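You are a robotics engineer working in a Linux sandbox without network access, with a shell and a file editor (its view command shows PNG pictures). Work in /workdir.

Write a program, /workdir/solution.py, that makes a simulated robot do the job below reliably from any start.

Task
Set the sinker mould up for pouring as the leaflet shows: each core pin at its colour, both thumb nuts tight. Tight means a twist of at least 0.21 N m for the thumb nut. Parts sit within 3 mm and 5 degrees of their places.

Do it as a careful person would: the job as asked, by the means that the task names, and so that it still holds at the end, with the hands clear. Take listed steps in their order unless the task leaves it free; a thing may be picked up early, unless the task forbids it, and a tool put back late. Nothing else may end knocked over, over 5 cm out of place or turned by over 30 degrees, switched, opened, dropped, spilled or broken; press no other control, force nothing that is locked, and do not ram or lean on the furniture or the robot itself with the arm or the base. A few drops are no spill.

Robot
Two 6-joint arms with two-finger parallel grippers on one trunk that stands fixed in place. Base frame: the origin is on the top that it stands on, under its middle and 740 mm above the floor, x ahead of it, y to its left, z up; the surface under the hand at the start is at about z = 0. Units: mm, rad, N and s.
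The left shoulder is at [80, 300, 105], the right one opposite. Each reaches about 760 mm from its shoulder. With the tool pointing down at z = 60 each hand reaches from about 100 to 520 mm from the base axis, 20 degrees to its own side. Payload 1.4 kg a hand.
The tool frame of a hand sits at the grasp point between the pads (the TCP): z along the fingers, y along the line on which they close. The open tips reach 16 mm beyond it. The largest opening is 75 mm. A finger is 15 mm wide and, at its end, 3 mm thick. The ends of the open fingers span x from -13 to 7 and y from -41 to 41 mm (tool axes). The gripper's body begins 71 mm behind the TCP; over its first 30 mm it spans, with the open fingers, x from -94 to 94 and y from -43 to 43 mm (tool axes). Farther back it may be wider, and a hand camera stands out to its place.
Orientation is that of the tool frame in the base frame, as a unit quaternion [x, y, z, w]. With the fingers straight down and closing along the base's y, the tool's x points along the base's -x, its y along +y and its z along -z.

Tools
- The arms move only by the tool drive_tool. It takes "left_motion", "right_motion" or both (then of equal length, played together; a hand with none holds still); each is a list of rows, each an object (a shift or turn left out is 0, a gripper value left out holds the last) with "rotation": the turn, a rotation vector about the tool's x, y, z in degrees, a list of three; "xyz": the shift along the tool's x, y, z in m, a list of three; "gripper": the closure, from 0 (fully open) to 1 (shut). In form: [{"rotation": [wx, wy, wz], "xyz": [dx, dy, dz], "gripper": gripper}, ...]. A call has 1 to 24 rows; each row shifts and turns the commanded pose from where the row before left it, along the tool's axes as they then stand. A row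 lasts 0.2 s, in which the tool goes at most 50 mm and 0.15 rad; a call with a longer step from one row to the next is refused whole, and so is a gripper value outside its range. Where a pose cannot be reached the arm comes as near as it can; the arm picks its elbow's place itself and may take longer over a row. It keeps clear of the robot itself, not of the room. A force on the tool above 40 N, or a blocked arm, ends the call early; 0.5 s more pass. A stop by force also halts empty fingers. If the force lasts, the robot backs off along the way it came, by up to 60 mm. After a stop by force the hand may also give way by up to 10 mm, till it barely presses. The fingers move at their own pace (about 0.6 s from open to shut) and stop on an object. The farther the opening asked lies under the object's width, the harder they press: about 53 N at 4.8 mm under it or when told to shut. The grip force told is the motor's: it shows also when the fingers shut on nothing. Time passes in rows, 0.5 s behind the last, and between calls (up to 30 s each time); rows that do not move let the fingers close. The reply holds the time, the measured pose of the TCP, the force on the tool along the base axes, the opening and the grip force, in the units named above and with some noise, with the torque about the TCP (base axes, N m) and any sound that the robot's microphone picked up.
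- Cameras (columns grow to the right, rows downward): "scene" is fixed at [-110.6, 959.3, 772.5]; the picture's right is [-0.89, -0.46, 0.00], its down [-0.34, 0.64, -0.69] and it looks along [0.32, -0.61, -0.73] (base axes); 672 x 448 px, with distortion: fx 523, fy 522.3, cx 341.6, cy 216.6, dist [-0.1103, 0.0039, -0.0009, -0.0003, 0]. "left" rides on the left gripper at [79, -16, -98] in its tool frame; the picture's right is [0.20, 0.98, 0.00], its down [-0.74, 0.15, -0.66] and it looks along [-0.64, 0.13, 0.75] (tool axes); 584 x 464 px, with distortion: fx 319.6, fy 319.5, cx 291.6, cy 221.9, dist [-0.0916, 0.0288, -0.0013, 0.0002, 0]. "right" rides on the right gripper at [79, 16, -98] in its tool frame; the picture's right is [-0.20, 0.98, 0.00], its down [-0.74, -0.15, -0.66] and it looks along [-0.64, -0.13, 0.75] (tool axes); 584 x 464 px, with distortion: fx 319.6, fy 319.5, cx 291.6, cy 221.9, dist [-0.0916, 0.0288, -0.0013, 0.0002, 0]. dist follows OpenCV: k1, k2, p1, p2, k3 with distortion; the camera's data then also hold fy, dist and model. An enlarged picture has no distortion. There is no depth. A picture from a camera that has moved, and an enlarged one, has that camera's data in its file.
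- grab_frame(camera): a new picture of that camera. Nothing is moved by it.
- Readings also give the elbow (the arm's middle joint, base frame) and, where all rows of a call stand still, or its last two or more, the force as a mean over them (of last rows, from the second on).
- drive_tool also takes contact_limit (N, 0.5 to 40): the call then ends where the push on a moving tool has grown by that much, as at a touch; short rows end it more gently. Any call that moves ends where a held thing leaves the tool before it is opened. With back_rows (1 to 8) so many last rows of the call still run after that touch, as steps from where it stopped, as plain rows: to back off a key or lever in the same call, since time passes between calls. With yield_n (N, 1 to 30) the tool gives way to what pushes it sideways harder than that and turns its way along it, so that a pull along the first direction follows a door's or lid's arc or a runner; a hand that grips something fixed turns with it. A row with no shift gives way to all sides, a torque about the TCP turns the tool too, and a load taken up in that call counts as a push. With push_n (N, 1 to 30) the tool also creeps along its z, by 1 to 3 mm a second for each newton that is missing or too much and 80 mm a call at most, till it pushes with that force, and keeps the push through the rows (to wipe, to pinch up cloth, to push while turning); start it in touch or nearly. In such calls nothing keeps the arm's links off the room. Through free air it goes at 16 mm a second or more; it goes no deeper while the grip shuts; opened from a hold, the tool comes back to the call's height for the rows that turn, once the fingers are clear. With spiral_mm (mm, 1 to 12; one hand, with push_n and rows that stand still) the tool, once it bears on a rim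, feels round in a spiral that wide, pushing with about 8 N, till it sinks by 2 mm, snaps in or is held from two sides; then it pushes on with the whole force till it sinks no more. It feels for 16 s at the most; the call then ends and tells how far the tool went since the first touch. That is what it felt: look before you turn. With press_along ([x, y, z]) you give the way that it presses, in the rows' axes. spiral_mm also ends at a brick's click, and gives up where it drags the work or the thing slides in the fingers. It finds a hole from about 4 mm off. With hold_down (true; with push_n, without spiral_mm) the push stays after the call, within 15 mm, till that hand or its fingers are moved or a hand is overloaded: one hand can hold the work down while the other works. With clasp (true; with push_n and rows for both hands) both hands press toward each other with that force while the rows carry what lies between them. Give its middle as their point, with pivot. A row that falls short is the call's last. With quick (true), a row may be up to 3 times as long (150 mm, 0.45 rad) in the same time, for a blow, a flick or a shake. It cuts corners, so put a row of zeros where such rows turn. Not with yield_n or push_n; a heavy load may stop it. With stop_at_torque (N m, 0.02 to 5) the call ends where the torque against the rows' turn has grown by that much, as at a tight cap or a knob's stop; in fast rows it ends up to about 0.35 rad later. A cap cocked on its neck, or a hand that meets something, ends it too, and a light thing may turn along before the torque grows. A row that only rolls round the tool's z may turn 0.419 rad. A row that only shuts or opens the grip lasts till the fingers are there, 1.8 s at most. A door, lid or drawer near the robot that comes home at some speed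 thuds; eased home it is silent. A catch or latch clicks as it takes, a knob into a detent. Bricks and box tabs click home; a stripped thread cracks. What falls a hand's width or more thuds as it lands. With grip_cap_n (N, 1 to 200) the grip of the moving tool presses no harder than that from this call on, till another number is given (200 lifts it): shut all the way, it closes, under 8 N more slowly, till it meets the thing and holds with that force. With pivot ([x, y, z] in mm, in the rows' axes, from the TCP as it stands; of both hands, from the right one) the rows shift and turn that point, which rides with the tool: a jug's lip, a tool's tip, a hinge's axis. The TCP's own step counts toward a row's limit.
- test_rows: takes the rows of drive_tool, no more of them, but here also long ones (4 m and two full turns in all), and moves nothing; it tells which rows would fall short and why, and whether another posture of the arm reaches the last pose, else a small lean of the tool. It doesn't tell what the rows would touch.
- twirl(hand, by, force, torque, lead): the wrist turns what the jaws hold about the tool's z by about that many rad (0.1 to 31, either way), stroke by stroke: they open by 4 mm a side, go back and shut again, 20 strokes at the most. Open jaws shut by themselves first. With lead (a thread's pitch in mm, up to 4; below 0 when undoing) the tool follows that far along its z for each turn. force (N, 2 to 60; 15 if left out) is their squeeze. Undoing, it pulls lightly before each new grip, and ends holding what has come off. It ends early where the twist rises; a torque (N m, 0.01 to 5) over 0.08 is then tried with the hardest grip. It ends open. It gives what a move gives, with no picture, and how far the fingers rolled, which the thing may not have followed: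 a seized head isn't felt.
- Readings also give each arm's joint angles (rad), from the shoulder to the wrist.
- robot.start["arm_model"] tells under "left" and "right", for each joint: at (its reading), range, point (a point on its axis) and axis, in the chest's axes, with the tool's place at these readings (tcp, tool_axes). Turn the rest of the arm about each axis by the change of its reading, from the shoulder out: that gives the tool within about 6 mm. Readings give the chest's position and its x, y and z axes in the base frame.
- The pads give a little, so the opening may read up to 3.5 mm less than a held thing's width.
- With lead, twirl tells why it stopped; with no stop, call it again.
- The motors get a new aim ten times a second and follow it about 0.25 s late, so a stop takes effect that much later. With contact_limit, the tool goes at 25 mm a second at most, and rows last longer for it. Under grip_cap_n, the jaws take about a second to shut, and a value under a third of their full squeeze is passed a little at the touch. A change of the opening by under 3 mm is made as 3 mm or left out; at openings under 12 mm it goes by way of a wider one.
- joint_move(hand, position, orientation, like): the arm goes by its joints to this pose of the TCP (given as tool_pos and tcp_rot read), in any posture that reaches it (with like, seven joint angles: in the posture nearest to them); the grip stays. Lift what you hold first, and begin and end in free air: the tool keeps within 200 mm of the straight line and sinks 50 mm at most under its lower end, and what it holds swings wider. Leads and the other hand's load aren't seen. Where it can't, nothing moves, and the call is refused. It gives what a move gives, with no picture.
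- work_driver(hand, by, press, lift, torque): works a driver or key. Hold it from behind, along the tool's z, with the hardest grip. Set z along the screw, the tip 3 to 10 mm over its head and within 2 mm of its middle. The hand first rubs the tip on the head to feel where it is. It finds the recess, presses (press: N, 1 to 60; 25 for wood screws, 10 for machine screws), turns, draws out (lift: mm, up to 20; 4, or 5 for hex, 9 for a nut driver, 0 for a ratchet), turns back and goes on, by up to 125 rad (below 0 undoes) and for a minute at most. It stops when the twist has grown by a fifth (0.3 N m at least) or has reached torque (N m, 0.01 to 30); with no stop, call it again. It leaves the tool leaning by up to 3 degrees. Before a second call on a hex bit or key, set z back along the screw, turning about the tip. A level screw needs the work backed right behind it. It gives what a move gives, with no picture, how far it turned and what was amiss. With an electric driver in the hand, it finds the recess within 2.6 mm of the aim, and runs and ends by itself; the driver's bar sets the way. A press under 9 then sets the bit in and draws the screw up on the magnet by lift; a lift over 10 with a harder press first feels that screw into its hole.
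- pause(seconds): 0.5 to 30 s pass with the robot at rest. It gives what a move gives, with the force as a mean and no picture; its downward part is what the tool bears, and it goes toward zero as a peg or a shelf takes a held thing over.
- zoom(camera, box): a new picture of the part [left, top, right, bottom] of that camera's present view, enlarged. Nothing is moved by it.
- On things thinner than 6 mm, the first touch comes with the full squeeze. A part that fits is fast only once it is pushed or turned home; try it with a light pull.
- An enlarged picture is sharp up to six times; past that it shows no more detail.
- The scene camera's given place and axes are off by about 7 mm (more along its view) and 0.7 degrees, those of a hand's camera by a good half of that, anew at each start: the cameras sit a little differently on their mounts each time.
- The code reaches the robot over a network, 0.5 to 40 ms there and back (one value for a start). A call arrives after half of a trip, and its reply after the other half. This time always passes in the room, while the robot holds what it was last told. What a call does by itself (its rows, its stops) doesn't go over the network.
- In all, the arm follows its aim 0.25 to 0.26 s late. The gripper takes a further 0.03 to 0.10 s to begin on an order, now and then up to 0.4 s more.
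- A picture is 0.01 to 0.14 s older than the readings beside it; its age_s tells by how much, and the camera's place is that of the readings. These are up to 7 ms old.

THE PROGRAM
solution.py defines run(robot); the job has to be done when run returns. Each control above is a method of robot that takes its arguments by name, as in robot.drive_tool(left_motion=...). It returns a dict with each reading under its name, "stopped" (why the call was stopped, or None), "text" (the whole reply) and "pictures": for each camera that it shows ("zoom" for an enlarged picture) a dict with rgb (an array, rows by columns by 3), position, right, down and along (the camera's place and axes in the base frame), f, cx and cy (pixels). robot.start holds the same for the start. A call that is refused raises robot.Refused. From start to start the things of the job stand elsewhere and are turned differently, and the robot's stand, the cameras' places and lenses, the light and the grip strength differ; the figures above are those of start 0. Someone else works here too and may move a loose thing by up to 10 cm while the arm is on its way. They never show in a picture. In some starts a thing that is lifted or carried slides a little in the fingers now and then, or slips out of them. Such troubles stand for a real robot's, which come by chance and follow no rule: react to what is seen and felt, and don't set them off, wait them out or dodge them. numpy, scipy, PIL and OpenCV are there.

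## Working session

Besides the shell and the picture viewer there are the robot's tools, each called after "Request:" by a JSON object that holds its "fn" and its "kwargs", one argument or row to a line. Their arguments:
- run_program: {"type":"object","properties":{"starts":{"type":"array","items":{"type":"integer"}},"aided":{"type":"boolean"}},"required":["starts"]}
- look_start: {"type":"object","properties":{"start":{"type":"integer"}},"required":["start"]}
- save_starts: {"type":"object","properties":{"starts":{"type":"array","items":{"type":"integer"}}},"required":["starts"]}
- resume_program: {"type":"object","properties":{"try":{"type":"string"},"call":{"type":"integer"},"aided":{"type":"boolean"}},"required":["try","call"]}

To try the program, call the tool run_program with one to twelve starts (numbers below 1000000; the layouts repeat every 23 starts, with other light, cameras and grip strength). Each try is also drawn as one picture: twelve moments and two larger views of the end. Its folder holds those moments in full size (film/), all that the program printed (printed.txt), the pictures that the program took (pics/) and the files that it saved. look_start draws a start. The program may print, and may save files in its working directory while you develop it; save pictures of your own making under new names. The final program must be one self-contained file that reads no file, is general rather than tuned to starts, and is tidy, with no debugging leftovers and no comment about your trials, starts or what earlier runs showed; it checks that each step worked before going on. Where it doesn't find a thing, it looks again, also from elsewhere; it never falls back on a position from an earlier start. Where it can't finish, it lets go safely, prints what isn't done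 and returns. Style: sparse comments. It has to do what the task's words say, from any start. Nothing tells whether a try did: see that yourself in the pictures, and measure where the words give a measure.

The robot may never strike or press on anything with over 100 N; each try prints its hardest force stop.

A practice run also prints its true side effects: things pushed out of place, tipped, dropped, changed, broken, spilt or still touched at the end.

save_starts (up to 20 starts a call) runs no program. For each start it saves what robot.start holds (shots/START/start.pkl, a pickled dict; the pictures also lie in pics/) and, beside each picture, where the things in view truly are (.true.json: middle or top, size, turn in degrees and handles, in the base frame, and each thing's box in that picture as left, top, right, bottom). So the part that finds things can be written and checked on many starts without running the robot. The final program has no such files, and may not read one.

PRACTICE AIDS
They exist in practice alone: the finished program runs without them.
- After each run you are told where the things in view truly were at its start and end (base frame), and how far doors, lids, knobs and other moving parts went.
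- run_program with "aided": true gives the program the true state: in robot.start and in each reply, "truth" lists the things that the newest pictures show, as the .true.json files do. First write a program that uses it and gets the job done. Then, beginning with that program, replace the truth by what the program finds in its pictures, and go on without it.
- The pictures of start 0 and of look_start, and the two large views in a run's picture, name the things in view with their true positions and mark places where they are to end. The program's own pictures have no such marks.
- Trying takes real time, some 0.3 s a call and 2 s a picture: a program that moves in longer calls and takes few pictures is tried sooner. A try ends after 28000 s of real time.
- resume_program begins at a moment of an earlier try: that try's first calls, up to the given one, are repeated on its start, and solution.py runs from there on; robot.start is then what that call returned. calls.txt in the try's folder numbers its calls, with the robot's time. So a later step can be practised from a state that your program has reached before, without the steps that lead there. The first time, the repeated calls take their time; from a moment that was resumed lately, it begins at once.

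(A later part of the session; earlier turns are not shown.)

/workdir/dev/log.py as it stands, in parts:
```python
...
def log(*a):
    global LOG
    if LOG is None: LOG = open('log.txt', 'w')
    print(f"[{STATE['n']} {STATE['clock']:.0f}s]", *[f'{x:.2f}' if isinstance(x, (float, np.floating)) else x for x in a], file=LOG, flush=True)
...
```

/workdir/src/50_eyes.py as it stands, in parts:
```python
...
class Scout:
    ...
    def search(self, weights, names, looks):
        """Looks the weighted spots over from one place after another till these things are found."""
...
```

Request:
{"fn": "run_program", "kwargs": {
  "starts": [0,1,2,3,6,7,9,12,13,14,16,19]
}}

```text
start 0: the program ran to its end; ended at 1581 s after 1109 calls; force stops 0; side effects: none; picture: runs/021_start0/film.png
truly, at the start (base frame, mm): steel dowel middle [99.0, 586.0, 14.0], turned -172.0 degrees; steel dowel middle [318.0, 629.0, 14.0], turned -160.0 degrees; red core pin middle [79.0, 460.0, 6.0], turned 133.0 degrees; yellow core pin middle [199.0, 674.0, 6.0], turned 85.0 degrees; blue core pin middle [273.0, 537.0, 15.0], turned -87.0 degrees; mould top middle [384.0, 224.0, 8.0], turned 81.0 degrees; steel spacer middle [340.0, 357.0, 5.0], turned 159.0 degrees; steel spacer middle [68.0, 132.0, 5.0], turned 43.0 degrees; thumb nut middle [279.0, 192.0, 8.0], turned 82.0 degrees; thumb nut middle [224.0, 159.0, 8.0], turned -119.0 degrees; red sight bead middle [417.0, -180.0, 10.0], turned -90.0 degrees; large brass ring middle [352.0, -175.0, 5.0], turned -90.0 degrees; black band middle [277.0, -185.0, 5.0], turned -90.0 degrees; sinker mould leaflet middle [551.0, 434.0, 133.0], turned -88.0 degrees; orange crown middle [377.0, -95.0, 15.0], turned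 -90.0 degrees; lime antenna middle [382.0, 60.0, 38.0], turned -90.0 degrees
truly, at the end (base frame, mm): steel dowel middle [295.0, 414.0, 27.0], turned 54.0 degrees; steel dowel middle [295.0, 306.0, 27.0], turned 141.0 degrees; red core pin middle [267.0, 393.0, 26.0], turned -90.0 degrees; yellow core pin middle [267.0, 360.0, 26.0], turned -90.0 degrees; blue core pin middle [266.0, 327.0, 26.0], turned -90.0 degrees; mould top middle [281.0, 360.0, 34.0], turned -90.0 degrees; steel spacer middle [276.0, 289.0, 47.0], turned 144.0 degrees; steel spacer middle [276.0, 433.0, 47.0], turned 152.0 degrees; thumb nut middle [276.0, 432.0, 59.0], turned -122.0 degrees; thumb nut middle [276.0, 288.0, 59.0], turned -16.0 degrees; black band middle [277.0, -185.0, 5.0], turned -90.0 degrees; small steel ring middle [207.0, -170.0, 5.0], turned -90.0 degrees; pin board middle [320.0, 539.0, 10.0], turned -87.0 degrees; red sight bead middle [417.0, -180.0, 10.0], turned -90.0 degrees; white collar middle [367.0, -25.0, 5.0], turned -90.0 degrees; float stem middle [222.0, 60.0, 86.0], turned -90.0 degrees
The mould is set up.

start 1: the program ran to its end; ended at 1600 s after 1140 calls; force stops 0; side effects: none; picture: runs/021_start1/film.png
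truly, at the start (base frame, mm): steel dowel middle [117.0, 480.0, 14.0], turned -62.0 degrees; steel dowel middle [173.0, 259.0, 14.0], turned -174.0 degrees; red core pin middle [274.0, 405.0, 14.0], turned -92.0 degrees; yellow core pin middle [225.0, 563.0, 6.0], turned 135.0 degrees; blue core pin middle [276.0, 449.0, 15.0], turned -92.0 degrees; mould top middle [391.0, 138.0, 8.0], turned -108.0 degrees; steel spacer middle [384.0, 307.0, 5.0], turned -158.0 degrees; steel spacer middle [156.0, 218.0, 5.0], turned 37.0 degrees; thumb nut middle [280.0, 106.0, 8.0], turned -93.0 degrees; thumb nut middle [184.0, 38.0, 8.0], turned -66.0 degrees; red sight bead middle [417.0, -280.0, 10.0], turned -90.0 degrees; large brass ring middle [352.0, -275.0, 5.0], turned -90.0 degrees; orange crown middle [377.0, -195.0, 15.0], turned -90.0 degrees; sinker mould leaflet middle [566.0, 265.0, 133.0], turned -90.0 degrees; black band middle [277.0, -285.0, 5.0], turned -90.0 degrees; pin board middle [323.0, 447.0, 10.0], turned -92.0 degrees
truly, at the end (base frame, mm): steel dowel middle [295.0, 206.0, 27.0], turned 177.0 degrees; steel dowel middle [295.0, 314.0, 27.0], turned 111.0 degrees; red core pin middle [267.0, 293.0, 26.0], turned -90.0 degrees; yellow core pin middle [266.0, 260.0, 26.0], turned -90.0 degrees; blue core pin middle [266.0, 227.0, 26.0], turned -90.0 degrees; mould top middle [282.0, 259.0, 34.0], turned -90.0 degrees; steel spacer middle [276.0, 187.0, 47.0], turned 171.0 degrees; steel spacer middle [276.0, 331.0, 47.0], turned 52.0 degrees; thumb nut middle [276.0, 332.0, 59.0], turned 39.0 degrees; thumb nut middle [276.0, 188.0, 59.0], turned 153.0 degrees; pin board middle [323.0, 447.0, 10.0], turned -92.0 degrees; small steel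 ring middle [207.0, -270.0, 5.0], turned -90.0 degrees; black band middle [277.0, -285.0, 5.0], turned -90.0 degrees; large brass ring middle [352.0, -275.0, 5.0], turned -90.0 degrees; red sight bead middle [417.0, -280.0, 10.0], turned -90.0 degrees; orange crown middle [377.0, -195.0, 15.0], turned -90.0 degrees
The mould is set up.

start 2: the program ran to its end; ended at 1895 s after 1302 calls; force stops 0; side effects: none; picture: runs/021_start2/film.png
truly, at the start (base frame, mm): steel dowel middle [278.0, 477.0, 5.0], turned 180.0 degrees; steel dowel middle [245.0, 620.0, 22.0], turned 94.0 degrees; red core pin middle [191.0, 453.0, 8.0], turned -146.0 degrees; yellow core pin middle [78.0, 647.0, 6.0], turned 47.0 degrees; blue core pin middle [93.0, 502.0, 6.0], turned 14.0 degrees; mould top middle [398.0, 346.0, 8.0], turned -93.0 degrees; steel spacer middle [383.0, 213.0, 5.0], turned 11.0 degrees; steel spacer middle [435.0, 156.0, 5.0], turned 113.0 degrees; thumb nut middle [225.0, 213.0, 8.0], turned -112.0 degrees; thumb nut middle [265.0, 157.0, 8.0], turned 44.0 degrees; red sight bead middle [417.0, -180.0, 10.0], turned -90.0 degrees; large brass ring middle [352.0, -175.0, 5.0], turned -90.0 degrees; sinker mould leaflet middle [573.0, 379.0, 133.0], turned -92.0 degrees; black band middle [277.0, -185.0, 5.0], turned -90.0 degrees; orange crown middle [377.0, -95.0, 15.0], turned -90.0 degrees; lime antenna middle [382.0, 60.0, 38.0], turned -90.0 degrees
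truly, at the end (base frame, mm): steel dowel middle [295.0, 414.0, 27.0], turned 14.0 degrees; steel dowel middle [295.0, 306.0, 27.0], turned 153.0 degrees; red core pin middle [267.0, 393.0, 26.0], turned -90.0 degrees; yellow core pin middle [266.0, 360.0, 26.0], turned -90.0 degrees; blue core pin middle [268.0, 327.0, 26.0], turned -89.0 degrees; mould top middle [282.0, 360.0, 34.0], turned -90.0 degrees; steel spacer middle [276.0, 432.0, 47.0], turned 58.0 degrees; steel spacer middle [276.0, 288.0, 47.0], turned 142.0 degrees; thumb nut middle [276.0, 432.0, 59.0], turned -39.0 degrees; thumb nut middle [276.0, 288.0, 59.0], turned 93.0 degrees; pin board middle [307.0, 585.0, 10.0], turned -89.0 degrees; sinker mould leaflet middle [573.0, 379.0, 133.0], turned -92.0 degrees; black band middle [277.0, -185.0, 5.0], turned -90.0 degrees; small steel ring middle [207.0, -170.0, 5.0], turned -90.0 degrees; large brass ring middle [352.0, -175.0, 5.0], turned -90.0 degrees; red sight bead middle [417.0, -180.0, 10.0], turned -90.0 degrees
The mould is set up.
CRASH

start 3: the program ran to its end; ended at 2451 s after 1878 calls; force stops 0; side effects: none; picture: runs/021_start3/film.png
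truly, at the start (base frame, mm): steel dowel middle [551.0, 277.0, 14.0], turned 30.0 degrees; steel dowel middle [394.0, 14.0, 14.0], turned -106.0 degrees; red core pin middle [270.0, 80.0, 15.0], turned -5.0 degrees; yellow core pin middle [159.0, 236.0, 6.0], turned 140.0 degrees; blue core pin middle [106.0, 0.0, 6.0], turned 178.0 degrees; mould top middle [335.0, 312.0, 8.0], turned -9.0 degrees; steel spacer middle [452.0, 12.0, 5.0], turned -78.0 degrees; steel spacer middle [492.0, 69.0, 5.0], turned -160.0 degrees; thumb nut middle [414.0, -91.0, 8.0], turned -145.0 degrees; thumb nut middle [410.0, -214.0, 8.0], turned -32.0 degrees; lime antenna middle [432.0, -290.0, 38.0], turned -90.0 degrees; balsa belly middle [352.0, -290.0, 34.0], turned -90.0 degrees; peg board middle [354.0, -290.0, 17.0], turned -90.0 degrees; float stem middle [272.0, -290.0, 86.0], turned -90.0 degrees; white collar middle [417.0, -375.0, 5.0], turned -90.0 degrees; pin board middle [357.0, 197.0, 10.0], turned -90.0 degrees
truly, at the end (base frame, mm): steel dowel middle [345.0, -44.0, 27.0], turned -149.0 degrees; steel dowel middle [345.0, 64.0, 27.0], turned 179.0 degrees; red core pin middle [317.0, 43.0, 26.0], turned -91.0 degrees; yellow core pin middle [318.0, 10.0, 26.0], turned -90.0 degrees; blue core pin middle [317.0, -23.0, 26.0], turned -90.0 degrees; mould top middle [332.0, 10.0, 34.0], turned -90.0 degrees; steel spacer middle [326.0, 82.0, 47.0], turned -122.0 degrees; steel spacer middle [325.0, -62.0, 47.0], turned -175.0 degrees; thumb nut middle [326.0, 82.0, 59.0], turned -13.0 degrees; thumb nut middle [326.0, -62.0, 59.0], turned 9.0 degrees; pin board middle [357.0, 197.0, 10.0], turned -90.0 degrees; float stem middle [272.0, -290.0, 86.0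], turned -90.0 degrees; balsa belly middle [352.0, -290.0, 34.0], turned -90.0 degrees; peg board middle [354.0, -290.0, 17.0], turned -90.0 degrees; sinker mould leaflet middle [631.0, 10.0, 133.0], turned -90.0 degrees; lime antenna middle [432.0, -290.0, 38.0], turned -90.0 degrees
The mould is set up.
CRASH

start 6: the program ran to its end; ended at 1515 s after 1054 calls; force stops 0; side effects: none; picture: runs/021_start6/film.png
truly, at the start (base frame, mm): steel dowel middle [269.0, 585.0, 22.0], turned 63.0 degrees; steel dowel middle [250.0, 701.0, 14.0], turned -77.0 degrees; red core pin middle [6.0, 451.0, 6.0], turned 94.0 degrees; yellow core pin middle [38.0, 656.0, 6.0], turned 117.0 degrees; blue core pin middle [126.0, 612.0, 9.0], turned -92.0 degrees; mould top middle [334.0, 383.0, 8.0], turned -79.0 degrees; steel spacer middle [306.0, 181.0, 5.0], turned -86.0 degrees; steel spacer middle [99.0, 413.0, 5.0], turned 25.0 degrees; thumb nut middle [183.0, 241.0, 8.0], turned 147.0 degrees; thumb nut middle [331.0, 240.0, 8.0], turned 22.0 degrees; sinker mould leaflet middle [528.0, 416.0, 133.0], turned -92.0 degrees; red sight bead middle [367.0, -130.0, 10.0], turned -90.0 degrees; lime antenna middle [332.0, 110.0, 38.0], turned -90.0 degrees; balsa belly middle [252.0, 110.0, 34.0], turned -90.0 degrees; black band middle [227.0, -135.0, 5.0], turned -90.0 degrees; peg board middle [254.0, 110.0, 17.0], turned -90.0 degrees
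truly, at the end (base frame, mm): steel dowel middle [245.0, 356.0, 27.0], turned 54.0 degrees; steel dowel middle [245.0, 464.0, 27.0], turned 75.0 degrees; red core pin middle [216.0, 443.0, 26.0], turned -90.0 degrees; yellow core pin middle [216.0, 410.0, 26.0], turned -90.0 degrees; blue core pin middle [217.0, 377.0, 26.0], turned -90.0 degrees; mould top middle [231.0, 410.0, 34.0], turned -90.0 degrees; steel spacer middle [226.0, 337.0, 47.0], turned -58.0 degrees; steel spacer middle [226.0, 483.0, 47.0], turned -66.0 degrees; thumb nut middle [226.0, 338.0, 59.0], turned -119.0 degrees; thumb nut middle [226.0, 482.0, 59.0], turned -168.0 degrees; balsa belly middle [252.0, 110.0, 34.0], turned -90.0 degrees; peg board middle [254.0, 110.0, 17.0], turned -90.0 degrees; float stem middle [172.0, 110.0, 86.0], turned -90.0 degrees; lime antenna middle [332.0, 110.0, 38.0], turned -90.0 degrees; pin board middle [262.0, 592.0, 10.0], turned -94.0 degrees; sinker mould leaflet middle [528.0, 416.0, 133.0], turned -92.0 degrees
The mould is set up.
CRASH

start 7: the program ran to its end; ended at 1650 s after 1125 calls; force stops 0; side effects: none; picture: runs/021_start7/film.png
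truly, at the start (base frame, mm): steel dowel middle [234.0, 538.0, 22.0], turned -68.0 degrees; steel dowel middle [140.0, 356.0, 14.0], turned -170.0 degrees; red core pin middle [206.0, 387.0, 15.0], turned 172.0 degrees; yellow core pin middle [107.0, 643.0, 6.0], turned -12.0 degrees; blue core pin middle [167.0, 578.0, 15.0], turned -103.0 degrees; mould top middle [399.0, 358.0, 8.0], turned -92.0 degrees; steel spacer middle [288.0, 187.0, 5.0], turned -169.0 degrees; steel spacer middle [411.0, 209.0, 5.0], turned 175.0 degrees; thumb nut middle [358.0, 211.0, 8.0], turned -81.0 degrees; thumb nut middle [130.0, 209.0, 8.0], turned -5.0 degrees; red sight bead middle [417.0, -180.0, 10.0], turned -90.0 degrees; large brass ring middle [352.0, -175.0, 5.0], turned -90.0 degrees; sinker mould leaflet middle [561.0, 385.0, 133.0], turned -93.0 degrees; orange crown middle [377.0, -95.0, 15.0], turned -90.0 degrees; lime antenna middle [382.0, 60.0, 38.0], turned -90.0 degrees; balsa belly middle [302.0, 60.0, 34.0], turned -90.0 degrees
truly, at the end (base frame, mm): steel dowel middle [295.0, 306.0, 27.0], turned -83.0 degrees; steel dowel middle [295.0, 414.0, 27.0], turned 100.0 degrees; red core pin middle [267.0, 393.0, 26.0], turned -91.0 degrees; yellow core pin middle [267.0, 360.0, 26.0], turned -90.0 degrees; blue core pin middle [268.0, 327.0, 26.0], turned -90.0 degrees; mould top middle [282.0, 360.0, 34.0], turned -90.0 degrees; steel spacer middle [275.0, 432.0, 47.0], turned -126.0 degrees; steel spacer middle [276.0, 288.0, 47.0], turned -66.0 degrees; thumb nut middle [276.0, 432.0, 59.0], turned 112.0 degrees; thumb nut middle [276.0, 288.0, 59.0], turned 115.0 degrees; pin board middle [212.0, 568.0, 10.0], turned -103.0 degrees; sinker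 mould leaflet middle [561.0, 385.0, 133.0], turned -93.0 degrees; black band middle [277.0, -185.0, 5.0], turned -90.0 degrees; large brass ring middle [352.0, -175.0, 5.0], turned -90.0 degrees; red sight bead middle [417.0, -180.0, 10.0], turned -90.0 degrees; orange crown middle [377.0, -95.0, 15.0], turned -90.0 degrees
The mould is set up.
CRASH

start 9: the program ran to its end; ended at 1863 s after 1356 calls; force stops 0; side effects: none; picture: runs/021_start9/film.png
truly, at the start (base frame, mm): steel dowel middle [421.0, 259.0, 14.0], turned 137.0 degrees; steel dowel middle [281.0, 468.0, 14.0], turned -148.0 degrees; red core pin middle [192.0, 260.0, 7.0], turned 115.0 degrees; yellow core pin middle [60.0, 452.0, 6.0], turned 106.0 degrees; blue core pin middle [194.0, 359.0, 9.0], turned 27.0 degrees; mould top middle [399.0, 134.0, 8.0], turned 66.0 degrees; steel spacer middle [431.0, -1.0, 5.0], turned -44.0 degrees; steel spacer middle [48.0, -74.0, 5.0], turned -141.0 degrees; thumb nut middle [137.0, 84.0, 8.0], turned 129.0 degrees; thumb nut middle [239.0, -14.0, 8.0], turned -178.0 degrees; orange crown middle [377.0, -295.0, 15.0], turned -90.0 degrees; white collar middle [367.0, -225.0, 5.0], turned -90.0 degrees; red sight bead middle [417.0, -380.0, 10.0], turned -90.0 degrees; pin board middle [307.0, 347.0, 10.0], turned -90.0 degrees; large brass ring middle [352.0, -375.0, 5.0], turned -90.0 degrees; lime antenna middle [382.0, -140.0, 38.0], turned -90.0 degrees
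truly, at the end (base frame, mm): steel dowel middle [295.0, 214.0, 27.0], turned 33.0 degrees; steel dowel middle [295.0, 106.0, 27.0], turned -88.0 degrees; red core pin middle [266.0, 193.0, 26.0], turned -90.0 degrees; yellow core pin middle [266.0, 160.0, 26.0], turned -90.0 degrees; blue core pin middle [267.0, 127.0, 26.0], turned 91.0 degrees; mould top middle [281.0, 160.0, 34.0], turned -90.0 degrees; steel spacer middle [276.0, 88.0, 47.0], turned -107.0 degrees; steel spacer middle [277.0, 232.0, 47.0], turned -66.0 degrees; thumb nut middle [276.0, 232.0, 59.0], turned -112.0 degrees; thumb nut middle [276.0, 88.0, 59.0], turned -163.0 degrees; balsa belly middle [302.0, -140.0, 34.0], turned -90.0 degrees; peg board middle [304.0, -140.0, 17.0], turned -90.0 degrees; float stem middle [222.0, -140.0, 86.0], turned -90.0 degrees; lime antenna middle [382.0, -140.0, 38.0], turned -90.0 degrees; small steel ring middle [207.0, -370.0, 5.0], turned -90.0 degrees; black band middle [277.0, -385.0, 5.0], turned -90.0 degrees
The mould is set up.
CRASH

start 12: the program ran to its end; ended at 1500 s after 1063 calls; force stops 0; side effects: none; picture: runs/021_start12/film.png
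truly, at the start (base frame, mm): steel dowel middle [395.0, 472.0, 14.0], turned 171.0 degrees; steel dowel middle [211.0, 319.0, 22.0], turned -65.0 degrees; red core pin middle [160.0, 503.0, 10.0], turned -41.0 degrees; yellow core pin middle [140.0, 712.0, 6.0], turned 35.0 degrees; blue core pin middle [1.0, 520.0, 6.0], turned 11.0 degrees; mould top middle [331.0, 404.0, 8.0], turned -93.0 degrees; steel spacer middle [403.0, 541.0, 5.0], turned -83.0 degrees; steel spacer middle [246.0, 216.0, 5.0], turned 46.0 degrees; thumb nut middle [254.0, 283.0, 8.0], turned -22.0 degrees; thumb nut middle [343.0, 212.0, 8.0], turned -48.0 degrees; sinker mould leaflet middle [530.0, 426.0, 133.0], turned -91.0 degrees; red sight bead middle [367.0, -130.0, 10.0], turned -90.0 degrees; lime antenna middle [332.0, 110.0, 38.0], turned -90.0 degrees; large brass ring middle [302.0, -125.0, 5.0], turned -90.0 degrees; peg board middle [254.0, 110.0, 17.0], turned -90.0 degrees; black band middle [227.0, -135.0, 5.0], turned -90.0 degrees
truly, at the end (base frame, mm): steel dowel middle [245.0, 356.0, 27.0], turned 142.0 degrees; steel dowel middle [245.0, 464.0, 27.0], turned -7.0 degrees; red core pin middle [217.0, 443.0, 26.0], turned -90.0 degrees; yellow core pin middle [217.0, 410.0, 26.0], turned -90.0 degrees; blue core pin middle [217.0, 377.0, 26.0], turned -90.0 degrees; mould top middle [231.0, 410.0, 34.0], turned -90.0 degrees; steel spacer middle [227.0, 338.0, 47.0], turned -145.0 degrees; steel spacer middle [226.0, 483.0, 47.0], turned 104.0 degrees; thumb nut middle [226.0, 338.0, 59.0], turned 158.0 degrees; thumb nut middle [226.0, 482.0, 59.0], turned 108.0 degrees; pin board middle [257.0, 597.0, 10.0], turned -90.0 degrees; large brass ring middle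 [302.0, -125.0, 5.0], turned -90.0 degrees; red sight bead middle [367.0, -130.0, 10.0], turned -90.0 degrees; small steel ring middle [157.0, -120.0, 5.0], turned -90.0 degrees; orange crown middle [327.0, -45.0, 15.0], turned -90.0 degrees; sinker mould leaflet middle [530.0, 426.0, 133.0], turned -91.0 degrees
The mould is set up.

start 13: the program ran to its end; ended at 1445 s after 988 calls; force stops 0; side effects: none; picture: runs/021_start13/film.png
truly, at the start (base frame, mm): steel dowel middle [155.0, 465.0, 14.0], turned 145.0 degrees; steel dowel middle [260.0, 603.0, 22.0], turned 25.0 degrees; red core pin middle [231.0, 470.0, 7.0], turned 3.0 degrees; yellow core pin middle [126.0, 654.0, 6.0], turned 27.0 degrees; blue core pin middle [168.0, 565.0, 10.0], turned 101.0 degrees; mould top middle [392.0, 387.0, 8.0], turned 66.0 degrees; steel spacer middle [422.0, 208.0, 5.0], turned -33.0 degrees; thumb nut middle [346.0, 220.0, 8.0], turned -133.0 degrees; thumb nut middle [390.0, 159.0, 8.0], turned -91.0 degrees; red sight bead middle [417.0, -180.0, 10.0], turned -90.0 degrees; large brass ring middle [352.0, -175.0, 5.0], turned -90.0 degrees; sinker mould leaflet middle [568.0, 376.0, 133.0], turned -90.0 degrees; black band middle [277.0, -185.0, 5.0], turned -90.0 degrees; orange crown middle [377.0, -95.0, 15.0], turned -90.0 degrees; peg board middle [304.0, 60.0, 17.0], turned -90.0 degrees; pin board middle [307.0, 547.0, 10.0], turned -90.0 degrees
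truly, at the end (base frame, mm): steel dowel middle [295.0, 306.0, 27.0], turned 71.0 degrees; steel dowel middle [295.0, 414.0, 27.0], turned -62.0 degrees; red core pin middle [268.0, 393.0, 26.0], turned -75.0 degrees; yellow core pin middle [267.0, 360.0, 26.0], turned -90.0 degrees; blue core pin middle [267.0, 327.0, 26.0], turned -90.0 degrees; mould top middle [282.0, 360.0, 34.0], turned -90.0 degrees; steel spacer middle [276.0, 289.0, 47.0], turned 24.0 degrees; steel spacer middle [276.0, 433.0, 47.0], turned 101.0 degrees; thumb nut middle [276.0, 432.0, 59.0], turned 16.0 degrees; thumb nut middle [276.0, 288.0, 59.0], turned 15.0 degrees; pin board middle [307.0, 547.0, 10.0], turned -90.0 degrees; sinker mould leaflet middle [568.0, 376.0, 133.0], turned -90.0 degrees; black band middle [277.0, -185.0, 5.0], turned -90.0 degrees; large brass ring middle [352.0, -175.0, 5.0], turned -90.0 degrees; red sight bead middle [417.0, -180.0, 10.0], turned -90.0 degrees; orange crown middle [377.0, -95.0, 15.0], turned -90.0 degrees
The mould is set up.
CRASH

start 14: the program ran to its end; ended at 1625 s after 1151 calls; force stops 0; side effects: none; picture: runs/021_start14/film.png
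truly, at the start (base frame, mm): steel dowel middle [473.0, 153.0, 14.0], turned 68.0 degrees; steel dowel middle [431.0, 309.0, 14.0], turned 77.0 degrees; red core pin middle [150.0, 62.0, 6.0], turned 130.0 degrees; yellow core pin middle [224.0, 264.0, 14.0], turned 54.0 degrees; blue core pin middle [221.0, 166.0, 10.0], turned -57.0 degrees; mould top middle [446.0, -60.0, 8.0], turned 70.0 degrees; steel spacer middle [399.0, 80.0, 5.0], turned -20.0 degrees; steel spacer middle [487.0, -195.0, 5.0], turned 71.0 degrees; thumb nut middle [357.0, -149.0, 8.0], turned -91.0 degrees; thumb nut middle [202.0, -43.0, 8.0], turned -154.0 degrees; lime antenna middle [432.0, -290.0, 38.0], turned -90.0 degrees; balsa belly middle [352.0, -290.0, 34.0], turned -90.0 degrees; peg board middle [354.0, -290.0, 17.0], turned -90.0 degrees; white collar middle [417.0, -375.0, 5.0], turned -90.0 degrees; float stem middle [272.0, -290.0, 86.0], turned -90.0 degrees; pin board middle [330.0, 193.0, 10.0], turned -90.0 degrees
truly, at the end (base frame, mm): steel dowel middle [345.0, -44.0, 27.0], turned 138.0 degrees; red core pin middle [318.0, 43.0, 26.0], turned -90.0 degrees; yellow core pin middle [317.0, 10.0, 26.0], turned -90.0 degrees; blue core pin middle [317.0, -23.0, 26.0], turned -90.0 degrees; mould top middle [332.0, 10.0, 34.0], turned -90.0 degrees; steel spacer middle [327.0, -62.0, 47.0], turned 174.0 degrees; thumb nut middle [326.0, -62.0, 59.0], turned -79.0 degrees; thumb nut middle [326.0, 82.0, 59.0], turned -40.0 degrees; pin board middle [329.0, 192.0, 10.0], turned -89.0 degrees; float stem middle [272.0, -290.0, 86.0], turned -90.0 degrees; balsa belly middle [352.0, -290.0, 34.0], turned -90.0 degrees; peg board middle [354.0, -290.0, 17.0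], turned -90.0 degrees; lime antenna middle [432.0, -290.0, 38.0], turned -90.0 degrees; sinker mould leaflet middle [631.0, 10.0, 133.0], turned -90.0 degrees; white collar middle [417.0, -375.0, 5.0], turned -90.0 degrees; orange crown middle [427.0, -445.0, 15.0], turned -90.0 degrees
The mould is set up.
CRASH

start 16: the program ran to its end; ended at 346 s after 244 calls; force stops 0; side effects: none; picture: runs/021_start16/film.png
truly, at the start (base frame, mm): steel dowel middle [347.0, 475.0, 22.0], turned 168.0 degrees; steel dowel middle [124.0, 255.0, 14.0], turned 147.0 degrees; red core pin middle [260.0, 435.0, 14.0], turned -91.0 degrees; yellow core pin middle [245.0, 568.0, 7.0], turned 63.0 degrees; blue core pin middle [161.0, 438.0, 6.0], turned 156.0 degrees; mould top middle [406.0, 233.0, 8.0], turned -94.0 degrees; steel spacer middle [328.0, 326.0, 5.0], turned -138.0 degrees; steel spacer middle [176.0, 185.0, 5.0], turned -94.0 degrees; thumb nut middle [261.0, 91.0, 8.0], turned -156.0 degrees; thumb nut middle [426.0, 58.0, 8.0], turned -11.0 degrees; red sight bead middle [417.0, -280.0, 10.0], turned -90.0 degrees; large brass ring middle [352.0, -275.0, 5.0], turned -90.0 degrees; orange crown middle [377.0, -195.0, 15.0], turned -90.0 degrees; black band middle [277.0, -285.0, 5.0], turned -90.0 degrees; white collar middle [367.0, -125.0, 5.0], turned -90.0 degrees; pin board middle [308.0, 479.0, 10.0], turned -91.0 degrees
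truly, at the end (base frame, mm): steel dowel middle [295.0, 206.0, 27.0], turned -172.0 degrees; steel dowel middle [124.0, 255.0, 14.0], turned 147.0 degrees; red core pin middle [260.0, 435.0, 14.0], turned -91.0 degrees; blue core pin middle [161.0, 438.0, 6.0], turned 156.0 degrees; mould top middle [406.0, 233.0, 8.0], turned -94.0 degrees; steel spacer middle [328.0, 326.0, 5.0], turned -138.0 degrees; steel spacer middle [176.0, 185.0, 5.0], turned -94.0 degrees; thumb nut middle [261.0, 91.0, 8.0], turned -156.0 degrees; thumb nut middle [426.0, 58.0, 8.0], turned -11.0 degrees; black band middle [277.0, -285.0, 5.0], turned -90.0 degrees; large brass ring middle [352.0, -275.0, 5.0], turned -90.0 degrees; orange crown middle [377.0, -195.0, 15.0], turned -90.0 degrees; red sight bead middle [417.0, -280.0, 10.0], turned -90.0 degrees; pin board middle [308.0, 479.0, 10.0], turned -91.0 degrees; float stem middle [222.0, -40.0, 86.0], turned -90.0 degrees; white collar middle [367.0, -125.0, 5.0], turned -90.0 degrees
Not done: dowels, core pins, top half, spacers, thumb nuts (there is no way to take the dowel).

start 19: the program ran to its end; ended at 1088 s after 866 calls; force stops 0; side effects: none; picture: runs/021_start19/film.png
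truly, at the start (base frame, mm): steel dowel middle [430.0, 335.0, 5.0], turned 82.0 degrees; steel dowel middle [392.0, 115.0, 14.0], turned 32.0 degrees; red core pin middle [77.0, 95.0, 6.0], turned 8.0 degrees; yellow core pin middle [278.0, 431.0, 7.0], turned 100.0 degrees; blue core pin middle [288.0, 262.0, 6.0], turned -85.0 degrees; mould top middle [324.0, 104.0, 8.0], turned -78.0 degrees; steel spacer middle [402.0, 26.0, 5.0], turned -28.0 degrees; steel spacer middle [365.0, -20.0, 5.0], turned 48.0 degrees; thumb nut middle [303.0, -48.0, 8.0], turned -72.0 degrees; thumb nut middle [278.0, -103.0, 8.0], turned -65.0 degrees; pike float leaflet middle [531.0, -315.0, 133.0], turned -90.0 degrees; orange crown middle [327.0, -345.0, 15.0], turned -90.0 degrees; white collar middle [317.0, -275.0, 5.0], turned -90.0 degrees; pin board middle [296.0, 332.0, 10.0], turned -96.0 degrees; lime antenna middle [332.0, -190.0, 38.0], turned -90.0 degrees; red sight bead middle [367.0, -430.0, 10.0], turned -90.0 degrees
truly, at the end (base frame, mm): steel dowel middle [430.0, 335.0, 5.0], turned 82.0 degrees; steel dowel middle [245.0, 56.0, 27.0], turned 3.0 degrees; red core pin middle [77.0, 95.0, 6.0], turned 8.0 degrees; yellow core pin middle [278.0, 431.0, 7.0], turned 100.0 degrees; blue core pin middle [288.0, 262.0, 6.0], turned -85.0 degrees; mould top middle [324.0, 104.0, 8.0], turned -78.0 degrees; steel spacer middle [402.0, 26.0, 5.0], turned -28.0 degrees; steel spacer middle [365.0, -20.0, 5.0], turned 48.0 degrees; thumb nut middle [303.0, -48.0, 8.0], turned -72.0 degrees; thumb nut middle [278.0, -103.0, 8.0], turned -65.0 degrees; lime antenna middle [332.0, -190.0, 38.0], turned -90.0 degrees; orange crown middle [327.0, -345.0, 15.0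], turned -90.0 degrees; white collar middle [317.0, -275.0, 5.0], turned -90.0 degrees; peg board middle [254.0, -190.0, 17.0], turned -90.0 degrees; pin board middle [296.0, 332.0, 10.0], turned -96.0 degrees; large brass ring middle [302.0, -425.0, 5.0], turned -90.0 degrees
Not done: dowels, core pins, top half, spacers, thumb nuts (the dowel is not where it was seen).
```

```bash
cd /workdir; for s in 0 1 2 3 6 7 9 12 13 14; do echo "== $s"; grep -E "TROUBLE|MISHAP|STOPPED|LOSE|LOOK_FOR|LAY|PUSH_HOME|CALIBRATE|TEST_ROWS|SOUND|REFUSED|^Trouble|Error|UNDO" runs/021_start$s/log.txt | grep -v "torque against" | cut -c1-150 | head -24; done
```

```text
== 0
[8 8s] CALIBRATE left
[281 376s] LAY red [170.  430.    6.5] [-0.87  0.5   0.  ]
[645 949s] STOPPED drive_tool stopped in row 23 (left hand): the torque grew by the amount asked; the commanded pose is now the measured one
[851 1284s] STOPPED drive_tool stopped in row 5 (left hand): the torque grew by the amount asked; the commanded pose is now the measured one
[896 1339s] UNDO
[1004 1462s] UNDO
== 1
[11 14s] CALIBRATE left
[301 404s] LAY yellow [140.  460.    6.5] [-1.  0.  0.]
[653 933s] STOPPED drive_tool stopped in row 23 (left hand): the torque grew by the amount asked; the commanded pose is now the measured one
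[884 1306s] STOPPED drive_tool stopped in row 24 (left hand): the torque grew by the amount asked; the commanded pose is now the measured one
[927 1358s] UNDO
[1035 1481s] UNDO
== 2
[11 14s] CALIBRATE left
[166 190s] LOOK_FOR dowel
[229 243s] CALIBRATE left
[229 243s] CALIBRATE right
[251 278s] TEST_ROWS right hand would fall short: row 6, 7, 8 (row 6: the arm would meet the other arm; short by 6.0 mm and 0.017 rad; no clear postur
[251 278s] TROUBLE in go the arm would meet the robot
[270 295s] TEST_ROWS right hand would fall short: row 12, 13, 14 (row 12: the arm would meet the other arm; short by 6.0 mm and 0.017 rad; no clear po
[270 295s] TROUBLE in go the arm would meet the robot
[276 299s] TEST_ROWS right hand would fall short: row 13, 14, 15 (row 13: the arm would meet the other arm; short by 10.0 mm and 0.017 rad; no clear p
[276 299s] TROUBLE in go the arm would meet the robot
[423 453s] TROUBLE in put_aside there is no room to put the dowel down
[423 453s] TROUBLE in install there is no room to put the dowel down
[423 453s] MISHAP free_hands
[425 485s] TROUBLE in put_aside there is no room to put the dowel down
[427 515s] TROUBLE in put_aside there is no room to put the dowel down
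[429 547s] TROUBLE in put_aside there is no room to put the dowel down
[431 579s] SOUND ['heard: thud']
[434 581s] LOSE dowel[275.3 477.9   5.2] z[0.01 1.   0.01] s0.85
[458 611s] LAY dowel [230.  490.   14.4] [ 0.09 -0.05  1.  ]
[612 842s] LAY yellow [140.  520.    6.5] [-0.87  0.5   0.  ]
[1177 1748s] STOPPED drive_tool stopped in row 17 (left hand): the torque grew by the amount asked; the commanded pose is now the measured one
[1218 1798s] UNDO
[1302 1895s] STOPPED drive_tool stopped in row 3 (left hand): the held thing left the tool; the commanded pose is now the measured one
[1302 1895s] TROUBLE in wring stopped in row 3 (left hand): the held thing left the tool; the commanded pose is now the measured one
== 3
[8 8s] CALIBRATE left
[132 168s] TROUBLE in glide out of reach
[132 168s] TROUBLE in install out of reach
[132 168s] MISHAP free_hands
[279 368s] LAY red [200.   70.    6.5] [-0.87 -0.5   0.  ]
[436 566s] LAY top [200. 160.   8.] [0. 0. 1.]
[498 652s] LOSE spacer[447.1  12.    5. ] z[ 0.01 -0.    1.  ] s0.87
[589 774s] CALIBRATE right
[1468 1971s] STOPPED drive_tool stopped in row 3 (right hand): the arm was blocked; the commanded pose is now the measured one
[1468 1971s] TROUBLE in wring stopped in row 3 (right hand): the arm was blocked; the commanded pose is now the measured one
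[1468 1971s] TROUBLE in wring stopped in row 3 (right hand): the arm was blocked; the commanded pose is now the measured one
[1468 1971s] TROUBLE in tighten stopped in row 3 (right hand): the arm was blocked; the commanded pose is now the measured one
[1468 1971s] MISHAP free_hands
[1734 2285s] STOPPED drive_tool stopped in row 8 (right hand): the torque grew by the amount asked; the commanded pose is now the measured one
[1784 2346s] UNDO
[1878 2451s] STOPPED drive_tool stopped in row 3 (left hand): the held thing left the tool; the commanded pose is now the measured one
[1878 2451s] TROUBLE in wring stopped in row 3 (left hand): the held thing left the tool; the commanded pose is now the measured one
== 6
[8 8s] CALIBRATE left
[610 910s] STOPPED drive_tool stopped in row 5 (left hand): the torque grew by the amount asked; the commanded pose is now the measured one
[820 1240s] STOPPED drive_tool stopped in row 4 (left hand): the torque grew by the amount asked; the commanded pose is now the measured one
[863 1294s] UNDO
[971 1420s] UNDO
[1054 1515s] STOPPED drive_tool stopped in row 3 (left hand): the held thing left the tool; the commanded pose is now the measured one
[1054 1515s] TROUBLE in wring stopped in row 3 (left hand): the held thing left the tool; the commanded pose is now the measured one
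== 7
[8 8s] CALIBRATE left
[164 206s] TEST_ROWS left hand would fall short: row 5 (row 5: the arm would meet the robot's body; short by 3.0 mm and 0.0 rad; no clear posture reac
[164 206s] TROUBLE in glide the arm would meet the robot
[164 206s] TROUBLE in install the arm would meet the robot
[164 206s] MISHAP free_hands
[225 303s] LAY yellow [ 80.  670.    6.5] [-0.87  0.5   0.  ]
[296 396s] LOSE red[212.1 408.    6.6] z[-0.15 -0.99  0.  ] s0.74
[308 414s] TROUBLE in choose there is no way to take the red
[308 414s] TROUBLE in install there is no way to take the red
[308 414s] MISHAP free_hands
[308 414s] LOSE red[212.2 408.    6.6] z[-0.15 -0.99  0.01] s0.73
[314 440s] TROUBLE in choose there is no way to take the red
[314 440s] TROUBLE in install there is no way to take the red
[314 440s] MISHAP free_hands
[333 473s] LAY red [170.  460.    6.5] [-0.87  0.5   0.  ]
[385 545s] LOSE blue[132.9 599.5   6.6] z[ 0.97 -0.24  0.01] s0.75
[392 553s] TROUBLE in choose there is no way to take the blue
[392 553s] TROUBLE in install there is no way to take the blue
[392 553s] MISHAP free_hands
[535 744s] LOSE spacer[ 200.4 -165.6    5. ] z[0. 0. 1.] s0.67
[782 1148s] STOPPED drive_tool stopped in row 7 (left hand): the torque grew by the amount asked; the commanded pose is now the measured one
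[1042 1556s] UNDO
[1125 1650s] STOPPED drive_tool stopped in row 3 (left hand): the held thing left the tool; the commanded pose is now the measured one
[1125 1650s] TROUBLE in wring stopped in row 3 (left hand): the held thing left the tool; the commanded pose is now the measured one
== 9
[8 8s] CALIBRATE left
[220 269s] LOOK_FOR yellow
[290 332s] CALIBRATE left
[290 332s] CALIBRATE right
[530 648s] LAY red [170.  190.    6.5] [-0.87 -0.5   0.  ]
[727 922s] LOSE nut[237.  -14.3   7.5] z[-0. -0.  1.] s0.77
[900 1226s] STOPPED drive_tool stopped in row 13 (left hand): the torque grew by the amount asked; the commanded pose is now the measured one
[1075 1506s] STOPPED drive_tool stopped in row 5 (left hand): the torque grew by the amount asked; the commanded pose is now the measured one
[1113 1573s] STOPPED drive_tool stopped in row 3 (left hand): the torque grew by the amount asked; the commanded pose is now the measured one
[1160 1634s] UNDO
[1268 1761s] UNDO
[1356 1863s] STOPPED drive_tool stopped in row 3 (left hand): the held thing left the tool; the commanded pose is now the measured one
[1356 1863s] TROUBLE in wring stopped in row 3 (left hand): the held thing left the tool; the commanded pose is now the measured one
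== 12
[8 8s] CALIBRATE left
[137 183s] TROUBLE in see_load the dowel is not in the fingers
[137 183s] TROUBLE in install the dowel is not in the fingers
[137 183s] MISHAP free_hands
[140 188s] LOSE dowel[208.3 320.4  91.7] z[ 0.01 -0.    1.  ] s0.84
[623 903s] STOPPED drive_tool stopped in row 13 (left hand): the torque grew by the amount asked; the commanded pose is now the measured one
[813 1209s] STOPPED drive_tool stopped in row 19 (left hand): the torque grew by the amount asked; the commanded pose is now the measured one
[852 1257s] UNDO
[960 1382s] UNDO
== 13
[8 8s] CALIBRATE left
[267 371s] LAY red [170.  460.    6.5] [-0.87  0.5   0.  ]
[629 936s] STOPPED drive_tool stopped in row 24 (left hand): the torque grew by the amount asked; the commanded pose is now the measured one
[674 984s] LOSE nut[387.2 164.5   7.5] z[ 0.01 -0.    1.  ] s0.79
[849 1282s] STOPPED drive_tool stopped in row 15 (left hand): the torque grew by the amount asked; the commanded pose is now the measured one
[905 1350s] UNDO
[988 1445s] STOPPED drive_tool stopped in row 3 (left hand): the held thing left the tool; the commanded pose is now the measured one
[988 1445s] TROUBLE in wring stopped in row 3 (left hand): the held thing left the tool; the commanded pose is now the measured one
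== 14
[19 28s] CALIBRATE left
[306 390s] LAY yellow [200.   40.    6.5] [-0.5  -0.87  0.  ]
[368 466s] CALIBRATE right
[425 537s] LAY top [ 260. -170.    8.] [0. 0. 1.]
[761 1070s] STOPPED drive_tool stopped in row 7 (left hand): the torque grew by the amount asked; the commanded pose is now the measured one
[808 1130s] STOPPED drive_tool stopped in row 18 (left hand): the torque grew by the amount asked; the commanded pose is now the measured one
[1011 1462s] STOPPED drive_tool stopped in row 15 (right hand): the torque grew by the amount asked; the commanded pose is now the measured one
[1059 1522s] UNDO
[1151 1625s] STOPPED drive_tool stopped in row 3 (left hand): the held thing left the tool; the commanded pose is now the measured one
[1151 1625s] TROUBLE in wring stopped in row 3 (left hand): the held thing left the tool; the commanded pose is now the measured one
```

```bash
cd /workdir; cat > tmp/wr.py <<'E'
import re,sys,glob
for d in sys.argv[1:]:
    cur=[];tag='W'
    def flush():
        if cur: print(d[5:],tag,len(cur),' '.join(f'{t:.2f}@{a-cur[0][1]:.0f}' for t,a in cur[::max(1,len(cur)//9)]+cur[-1:]))
        cur.clear()
    for l in open(d+'/log.txt'):
        m=re.search(r'  wr (\S+) (\S+)',l)
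        if m: cur.append((float(m[1]),float(m[2])))
        elif 'UNDO' in l: flush(); tag='U'
        elif 'REDO' in l: flush(); tag='R'
        else: flush()
    flush()
E
python tmp/wr.py runs/021_start{0,2,3,6,7,14} | cut -c1-170
```

```text
021_start0 W 19 0.11@0 0.18@-2 0.28@-5 0.32@-8 0.40@-10 0.38@-12 0.41@-13 0.45@-14 0.46@-15 0.51@-16 0.51@-16
021_start0 W 18 0.13@0 0.08@-3 0.27@-5 0.30@-8 0.35@-10 0.42@-12 0.39@-13 0.44@-14 0.44@-15 0.52@-16
021_start0 U 25 -0.04@0 -0.22@0 -0.35@1 -0.42@2 -0.39@3 -0.35@5 -0.34@7 -0.26@9 -0.27@11 -0.18@12 -0.19@14 -0.16@16 -0.11@18 -0.11@18
021_start0 R 70 0.08@0 0.27@-8 0.33@-16 0.44@-24 0.63@-32 0.58@-41 0.40@308 0.33@299 0.54@292 0.19@280 0.32@274
021_start0 U 25 -0.07@0 -0.17@0 -0.38@1 -0.40@2 -0.30@4 -0.30@-354 -0.22@-352 -0.19@-351 -0.16@-349 -0.17@-348 -0.17@-346 -0.14@-344 -0.10@-342 -0.10@-342
021_start0 R 70 0.09@0 0.22@-7 0.34@345 0.21@334 0.48@327 0.67@320 0.62@310 0.37@300 0.30@290 0.68@284 0.64@276
021_start2 W 19 0.04@0 0.20@-2 0.26@-5 0.27@-8 0.34@-10 0.36@-12 0.41@-14 0.42@-15 0.47@-16 0.45@-17 0.45@-17
021_start2 W 14 0.15@0 0.26@-1 0.24@-2 0.33@-3 0.26@-5 0.35@-6 0.41@-7 0.40@-8 0.34@-8 0.38@-9 0.45@-10 0.44@-10 0.51@-11 0.41@-11 0.41@-11
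021_start2 U 25 -0.06@0 -0.21@0 -0.26@1 -0.27@3 -0.21@4 -0.19@6 -0.15@8 -0.12@10 -0.07@12 -0.16@13 -0.20@14 -0.25@15 -0.26@16 -0.26@16
021_start2 R 57 0.14@0 0.51@-4 0.60@-11 0.38@-20 0.20@-30 0.28@-37 0.65@-42 0.51@309 0.22@299 0.41@293 0.35@290
021_start3 W 17 0.10@0 0.20@-1 0.23@-2 0.31@-4 0.28@-5 0.32@-6 0.36@-7 0.37@-8 0.36@-9 0.35@-10 0.40@-11 0.37@-12 0.42@-12 0.47@-13 0.46@-13 0.44@-14 0.47@-14 0.47@-14
021_start3 W 56 0.04@0 0.08@-8 0.08@-17 0.02@-26 0.12@-32 0.04@-33 0.08@-35 -0.02@-35 -0.01@-36 -0.02@-37 0.02@-37
021_start3 W 56 0.06@0 0.00@-8 0.06@-17 0.06@-25 0.03@-32 0.07@-33 -0.01@-34 0.02@-35 -0.02@-36 0.07@-37 0.05@-37
021_start3 W 44 0.05@0 0.02@-5 0.09@-11 0.03@-17 0.02@-23 0.05@-28 0.08@-32 0.06@-33 0.02@-34 -0.03@-34 0.01@-34 -0.07@-34
021_start3 W 56 0.03@0 0.02@-8 0.02@-17 0.04@-26 -0.02@-32 -0.03@-33 0.00@-34 0.01@-35 -0.04@-36 -0.03@-37 -0.01@-37
021_start3 W 56 -0.02@0 0.01@-8 0.02@-17 0.05@-26 -0.01@-32 -0.01@-33 -0.03@-34 0.00@-35 0.01@-36 -0.01@-37 -0.02@-38
021_start3 W 56 0.01@0 0.03@-8 0.04@-17 0.05@-25 0.06@-32 0.08@-33 0.07@-34 0.08@-35 0.07@-35 0.05@-36 0.14@-37
021_start3 W 19 -0.01@0 0.22@-2 0.27@-4 0.34@-7 0.29@-9 0.35@-11 0.45@-13 0.39@-14 0.45@-14 0.55@-15 0.55@-15
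021_start3 U 25 -0.14@0 -0.23@0 -0.37@1 -0.38@2 -0.33@4 -0.28@6 -0.27@7 -0.19@9 -0.18@11 -0.18@13 -0.11@15 -0.10@16 -0.09@18 -0.09@18
021_start3 R 67 0.13@0 0.23@-8 0.20@-17 0.47@-24 0.64@-32 0.70@-41 0.51@-51 0.32@-61 -0.14@-72 0.14@-80 0.18@-83
021_start6 W 18 0.09@0 0.28@-2 0.26@-5 0.39@-8 0.40@-9 0.46@-10 0.44@-11 0.44@-12 0.44@-13 0.51@-14
021_start6 W 16 0.12@0 0.15@-1 0.09@-3 0.10@-4 0.20@-6 0.27@-7 0.23@-8 0.35@350 0.27@349 0.33@348 0.35@347 0.37@346 0.38@345 0.47@344 0.47@344 0.55@344 0.55@344
021_start6 U 25 -0.10@0 -0.21@0 -0.32@1 -0.38@2 -0.34@4 -0.36@5 -0.29@6 -0.29@8 -0.26@10 -0.20@12 -0.22@14 -0.18@16 -0.08@18 -0.08@18
021_start6 R 70 0.13@0 0.54@-6 0.31@-16 0.14@-27 0.46@-33 0.50@-42 0.32@-52 0.30@298 0.53@292 0.45@282 0.32@273
021_start6 U 25 -0.04@0 -0.19@0 -0.26@1 -0.29@2 -0.24@4 -0.28@5 -0.22@7 -0.21@9 -0.16@11 -0.10@12 -0.11@14 -0.14@15 -0.14@16 -0.14@16
021_start6 R 56 0.13@0 0.47@-5 0.57@-12 0.40@-20 0.22@331 0.24@323 0.56@318 0.43@310 0.23@300 0.39@293 0.39@292
021_start7 W 26 0.08@0 0.01@-3 0.05@-6 0.04@-9 0.06@-13 0.10@-16 0.04@-19 0.07@-22 0.01@-25 0.04@-28 0.03@328 0.04@325 0.05@322 0.09@321
021_start7 W 15 0.08@0 0.25@-1 0.20@-2 0.23@-4 0.27@-6 0.25@-7 0.30@-8 0.31@-9 0.31@-11 0.41@-12 0.34@-12 0.42@-13 0.41@-14 0.43@-14 0.54@-15 0.54@-15
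021_start7 W 22 0.08@0 0.16@-3 0.25@-5 0.28@-8 0.31@-10 0.35@-13 0.38@-14 0.48@-16 0.46@-17 0.47@-17 0.49@-18 0.48@-18
021_start7 U 25 -0.06@0 -0.20@0 -0.33@1 -0.33@2 -0.32@4 -0.29@6 -0.23@7 -0.15@9 -0.16@11 -0.09@13 -0.07@15 -0.15@16 -0.15@17 -0.15@17
021_start7 R 56 0.15@0 0.50@-5 0.59@-12 0.42@-21 0.17@-30 0.27@-37 0.61@-42 0.46@309 0.20@299 0.44@293 0.36@292
021_start14 W 26 0.05@0 0.04@-3 0.08@-6 0.08@-9 0.02@-13 0.01@-16 0.02@-19 0.04@-22 0.01@-25 0.03@-29 0.01@-32 0.07@-35 0.02@-38 0.07@-39
021_start14 W 12 0.19@0 0.32@-1 0.32@-1 0.37@-2 0.35@-3 0.36@-4 0.41@-5 0.41@-6 0.41@-6 0.46@-7 0.48@-7 0.46@-7 0.46@-7
021_start14 W 19 0.15@0 0.22@-3 0.16@-6 0.26@-9 0.31@-11 0.33@-14 0.40@-16 0.40@-17 0.39@-18 0.51@-19 0.51@-19
021_start14 U 25 -0.04@0 -0.25@0 -0.36@1 -0.36@2 -0.32@4 -0.29@6 -0.23@7 -0.23@9 -0.22@11 -0.16@13 -0.15@15 -0.06@16 -0.07@18 -0.07@18
021_start14 R 65 0.12@0 0.20@-8 0.31@-16 0.49@-24 0.65@-32 0.61@-41 0.14@-53 0.33@-61 -0.04@-73 0.14@-80 0.21@-81
```

```bash
cd /workdir; for s in 0 1 2 3 6 7 9 12 13 14; do echo -n "$s: "; grep " stroke " runs/021_start$s/log.txt | awk '{print $5, $7, $9}' | uniq -c | tr '\n' ';' | tr -s ' '| cut -c1-250; echo; done; grep -E "stroke|placed nut|wring|plan nut" runs/021_start3/log.txt | sed -n '1,200p' | awk 'NR%7==0 || /plan|wring/' | cut -c1-190 | tail -32
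```

```text
0:  9 34 1.85 -1.79; 9 34 1.80 -1.78;

1:  9 34 1.80 -1.78; 9 34 1.82 -1.80;

2:  9 34 1.81 -1.81; 9 35 1.80 -1.88;

3:  9 34 -1.82 1.89; 43 7 1.12 1.83; 6 7 1.12 1.84;

6:  9 34 1.82 -1.79; 9 36 1.86 -1.83;

7:  9 35 1.86 -1.87; 9 35 1.86 -1.82;

9:  9 35 1.84 -1.88; 10 34 1.87 -1.82;

12:  9 35 1.89 -1.85; 8 36 1.82 -1.87;

13:  9 34 1.80 -1.80; 9 35 1.81 -1.84;

14:  10 34 1.83 -1.89; 9 33 -1.82 1.78;

[706 964s] stroke True 34 q6 -1.82 1.88 1.89 off [ 1.37 -3.97 -0.74]
[747 1040s] placed nut 0.78 [-0.46  0.27  3.19 -0.15  0.03  0.  ]
[799 1145s] stroke True 34 q6 -1.82 1.88 1.89 off [ 0.03  0.33 -2.06]
[829 1183s] wring 0.46
[833 1185s] plan nut[410.3 -89.6   7.5] z[ 0.01 -0.01  1.  ] s0.79 [-72.   -6.   59.5] right 1.49 slack 0 grasp [ 2.5  0.  18.   0. ] z [-0.01  0.01 -1.  ] q [0.51 0.72 1.25 1.13 1.52 0.24] 
[890 1259s] stroke True 7 q6 1.12 1.83 1.83 off [-1.01  0.36  0.17]
[921 1296s] placed nut 0.72 [ 0.06  0.22  7.3  -0.11  0.07  0.  ]
[955 1341s] stroke True 7 q6 1.12 1.83 1.83 off [ 1.16 -1.52 -1.23]
[984 1375s] placed nut 0.76 [-0.18  0.17  6.56 -0.13  0.22 -0.  ]
[1020 1424s] stroke True 7 q6 1.12 1.83 1.83 off [ 0.08 -0.14 -1.9 ]
[1049 1458s] placed nut 0.73 [0.05 0.26 5.35 0.03 0.04 0.  ]
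[1083 1504s] stroke True 7 q6 1.12 1.82 1.83 off [ 0.86 -2.94 -4.16]
[1114 1540s] placed nut 0.71 [ 0.02  0.21  4.42 -0.07 -0.01  0.  ]
[1148 1586s] stroke True 7 q6 1.12 1.83 1.83 off [ 1.14 -1.91 -0.36]
[1177 1620s] placed nut 0.72 [ 0.04  0.23  3.42 -0.02  0.    0.  ]
[1213 1667s] stroke True 7 q6 1.12 1.82 1.83 off [ 1.73 -1.89 -1.5 ]
[1242 1702s] placed nut 0.76 [ 0.07  0.19  2.34 -0.22  0.01 -0.  ]
[1327 1802s] wring 0.03
[1338 1815s] placed nut 0.78 [ 0.    0.2   1.92 -0.08  0.   -0.  ]
[1403 1891s] wring 0.04
[1468 1971s] TROUBLE in wring stopped in row 3 (right hand): the arm was blocked; the commanded pose is now the measured one
[1468 1971s] TROUBLE in wring stopped in row 3 (right hand): the arm was blocked; the commanded pose is now the measured one
[1481 1982s] placed nut 0.79 [-0.12 -0.02  1.76 -0.16 -0.15  0.  ]
[1559 2075s] wring -0.04
[1579 2100s] placed nut 0.75 [ 0.61  0.76 -0.15  0.12  0.    0.  ]
[1653 2186s] wring -0.03
[1729 2277s] wring 0.09
[1737 2288s] stroke False 7 q6 1.12 1.56 1.84 off [ 2.66 -1.77 -2.07]
[1771 2328s] wring 0.48
[1878 2451s] TROUBLE in wring stopped in row 3 (left hand): the held thing left the tool; the commanded pose is now the measured one
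    arm.wring(T[:3, 3], 0.2)
  File "solution.py", line 957, in wring
```

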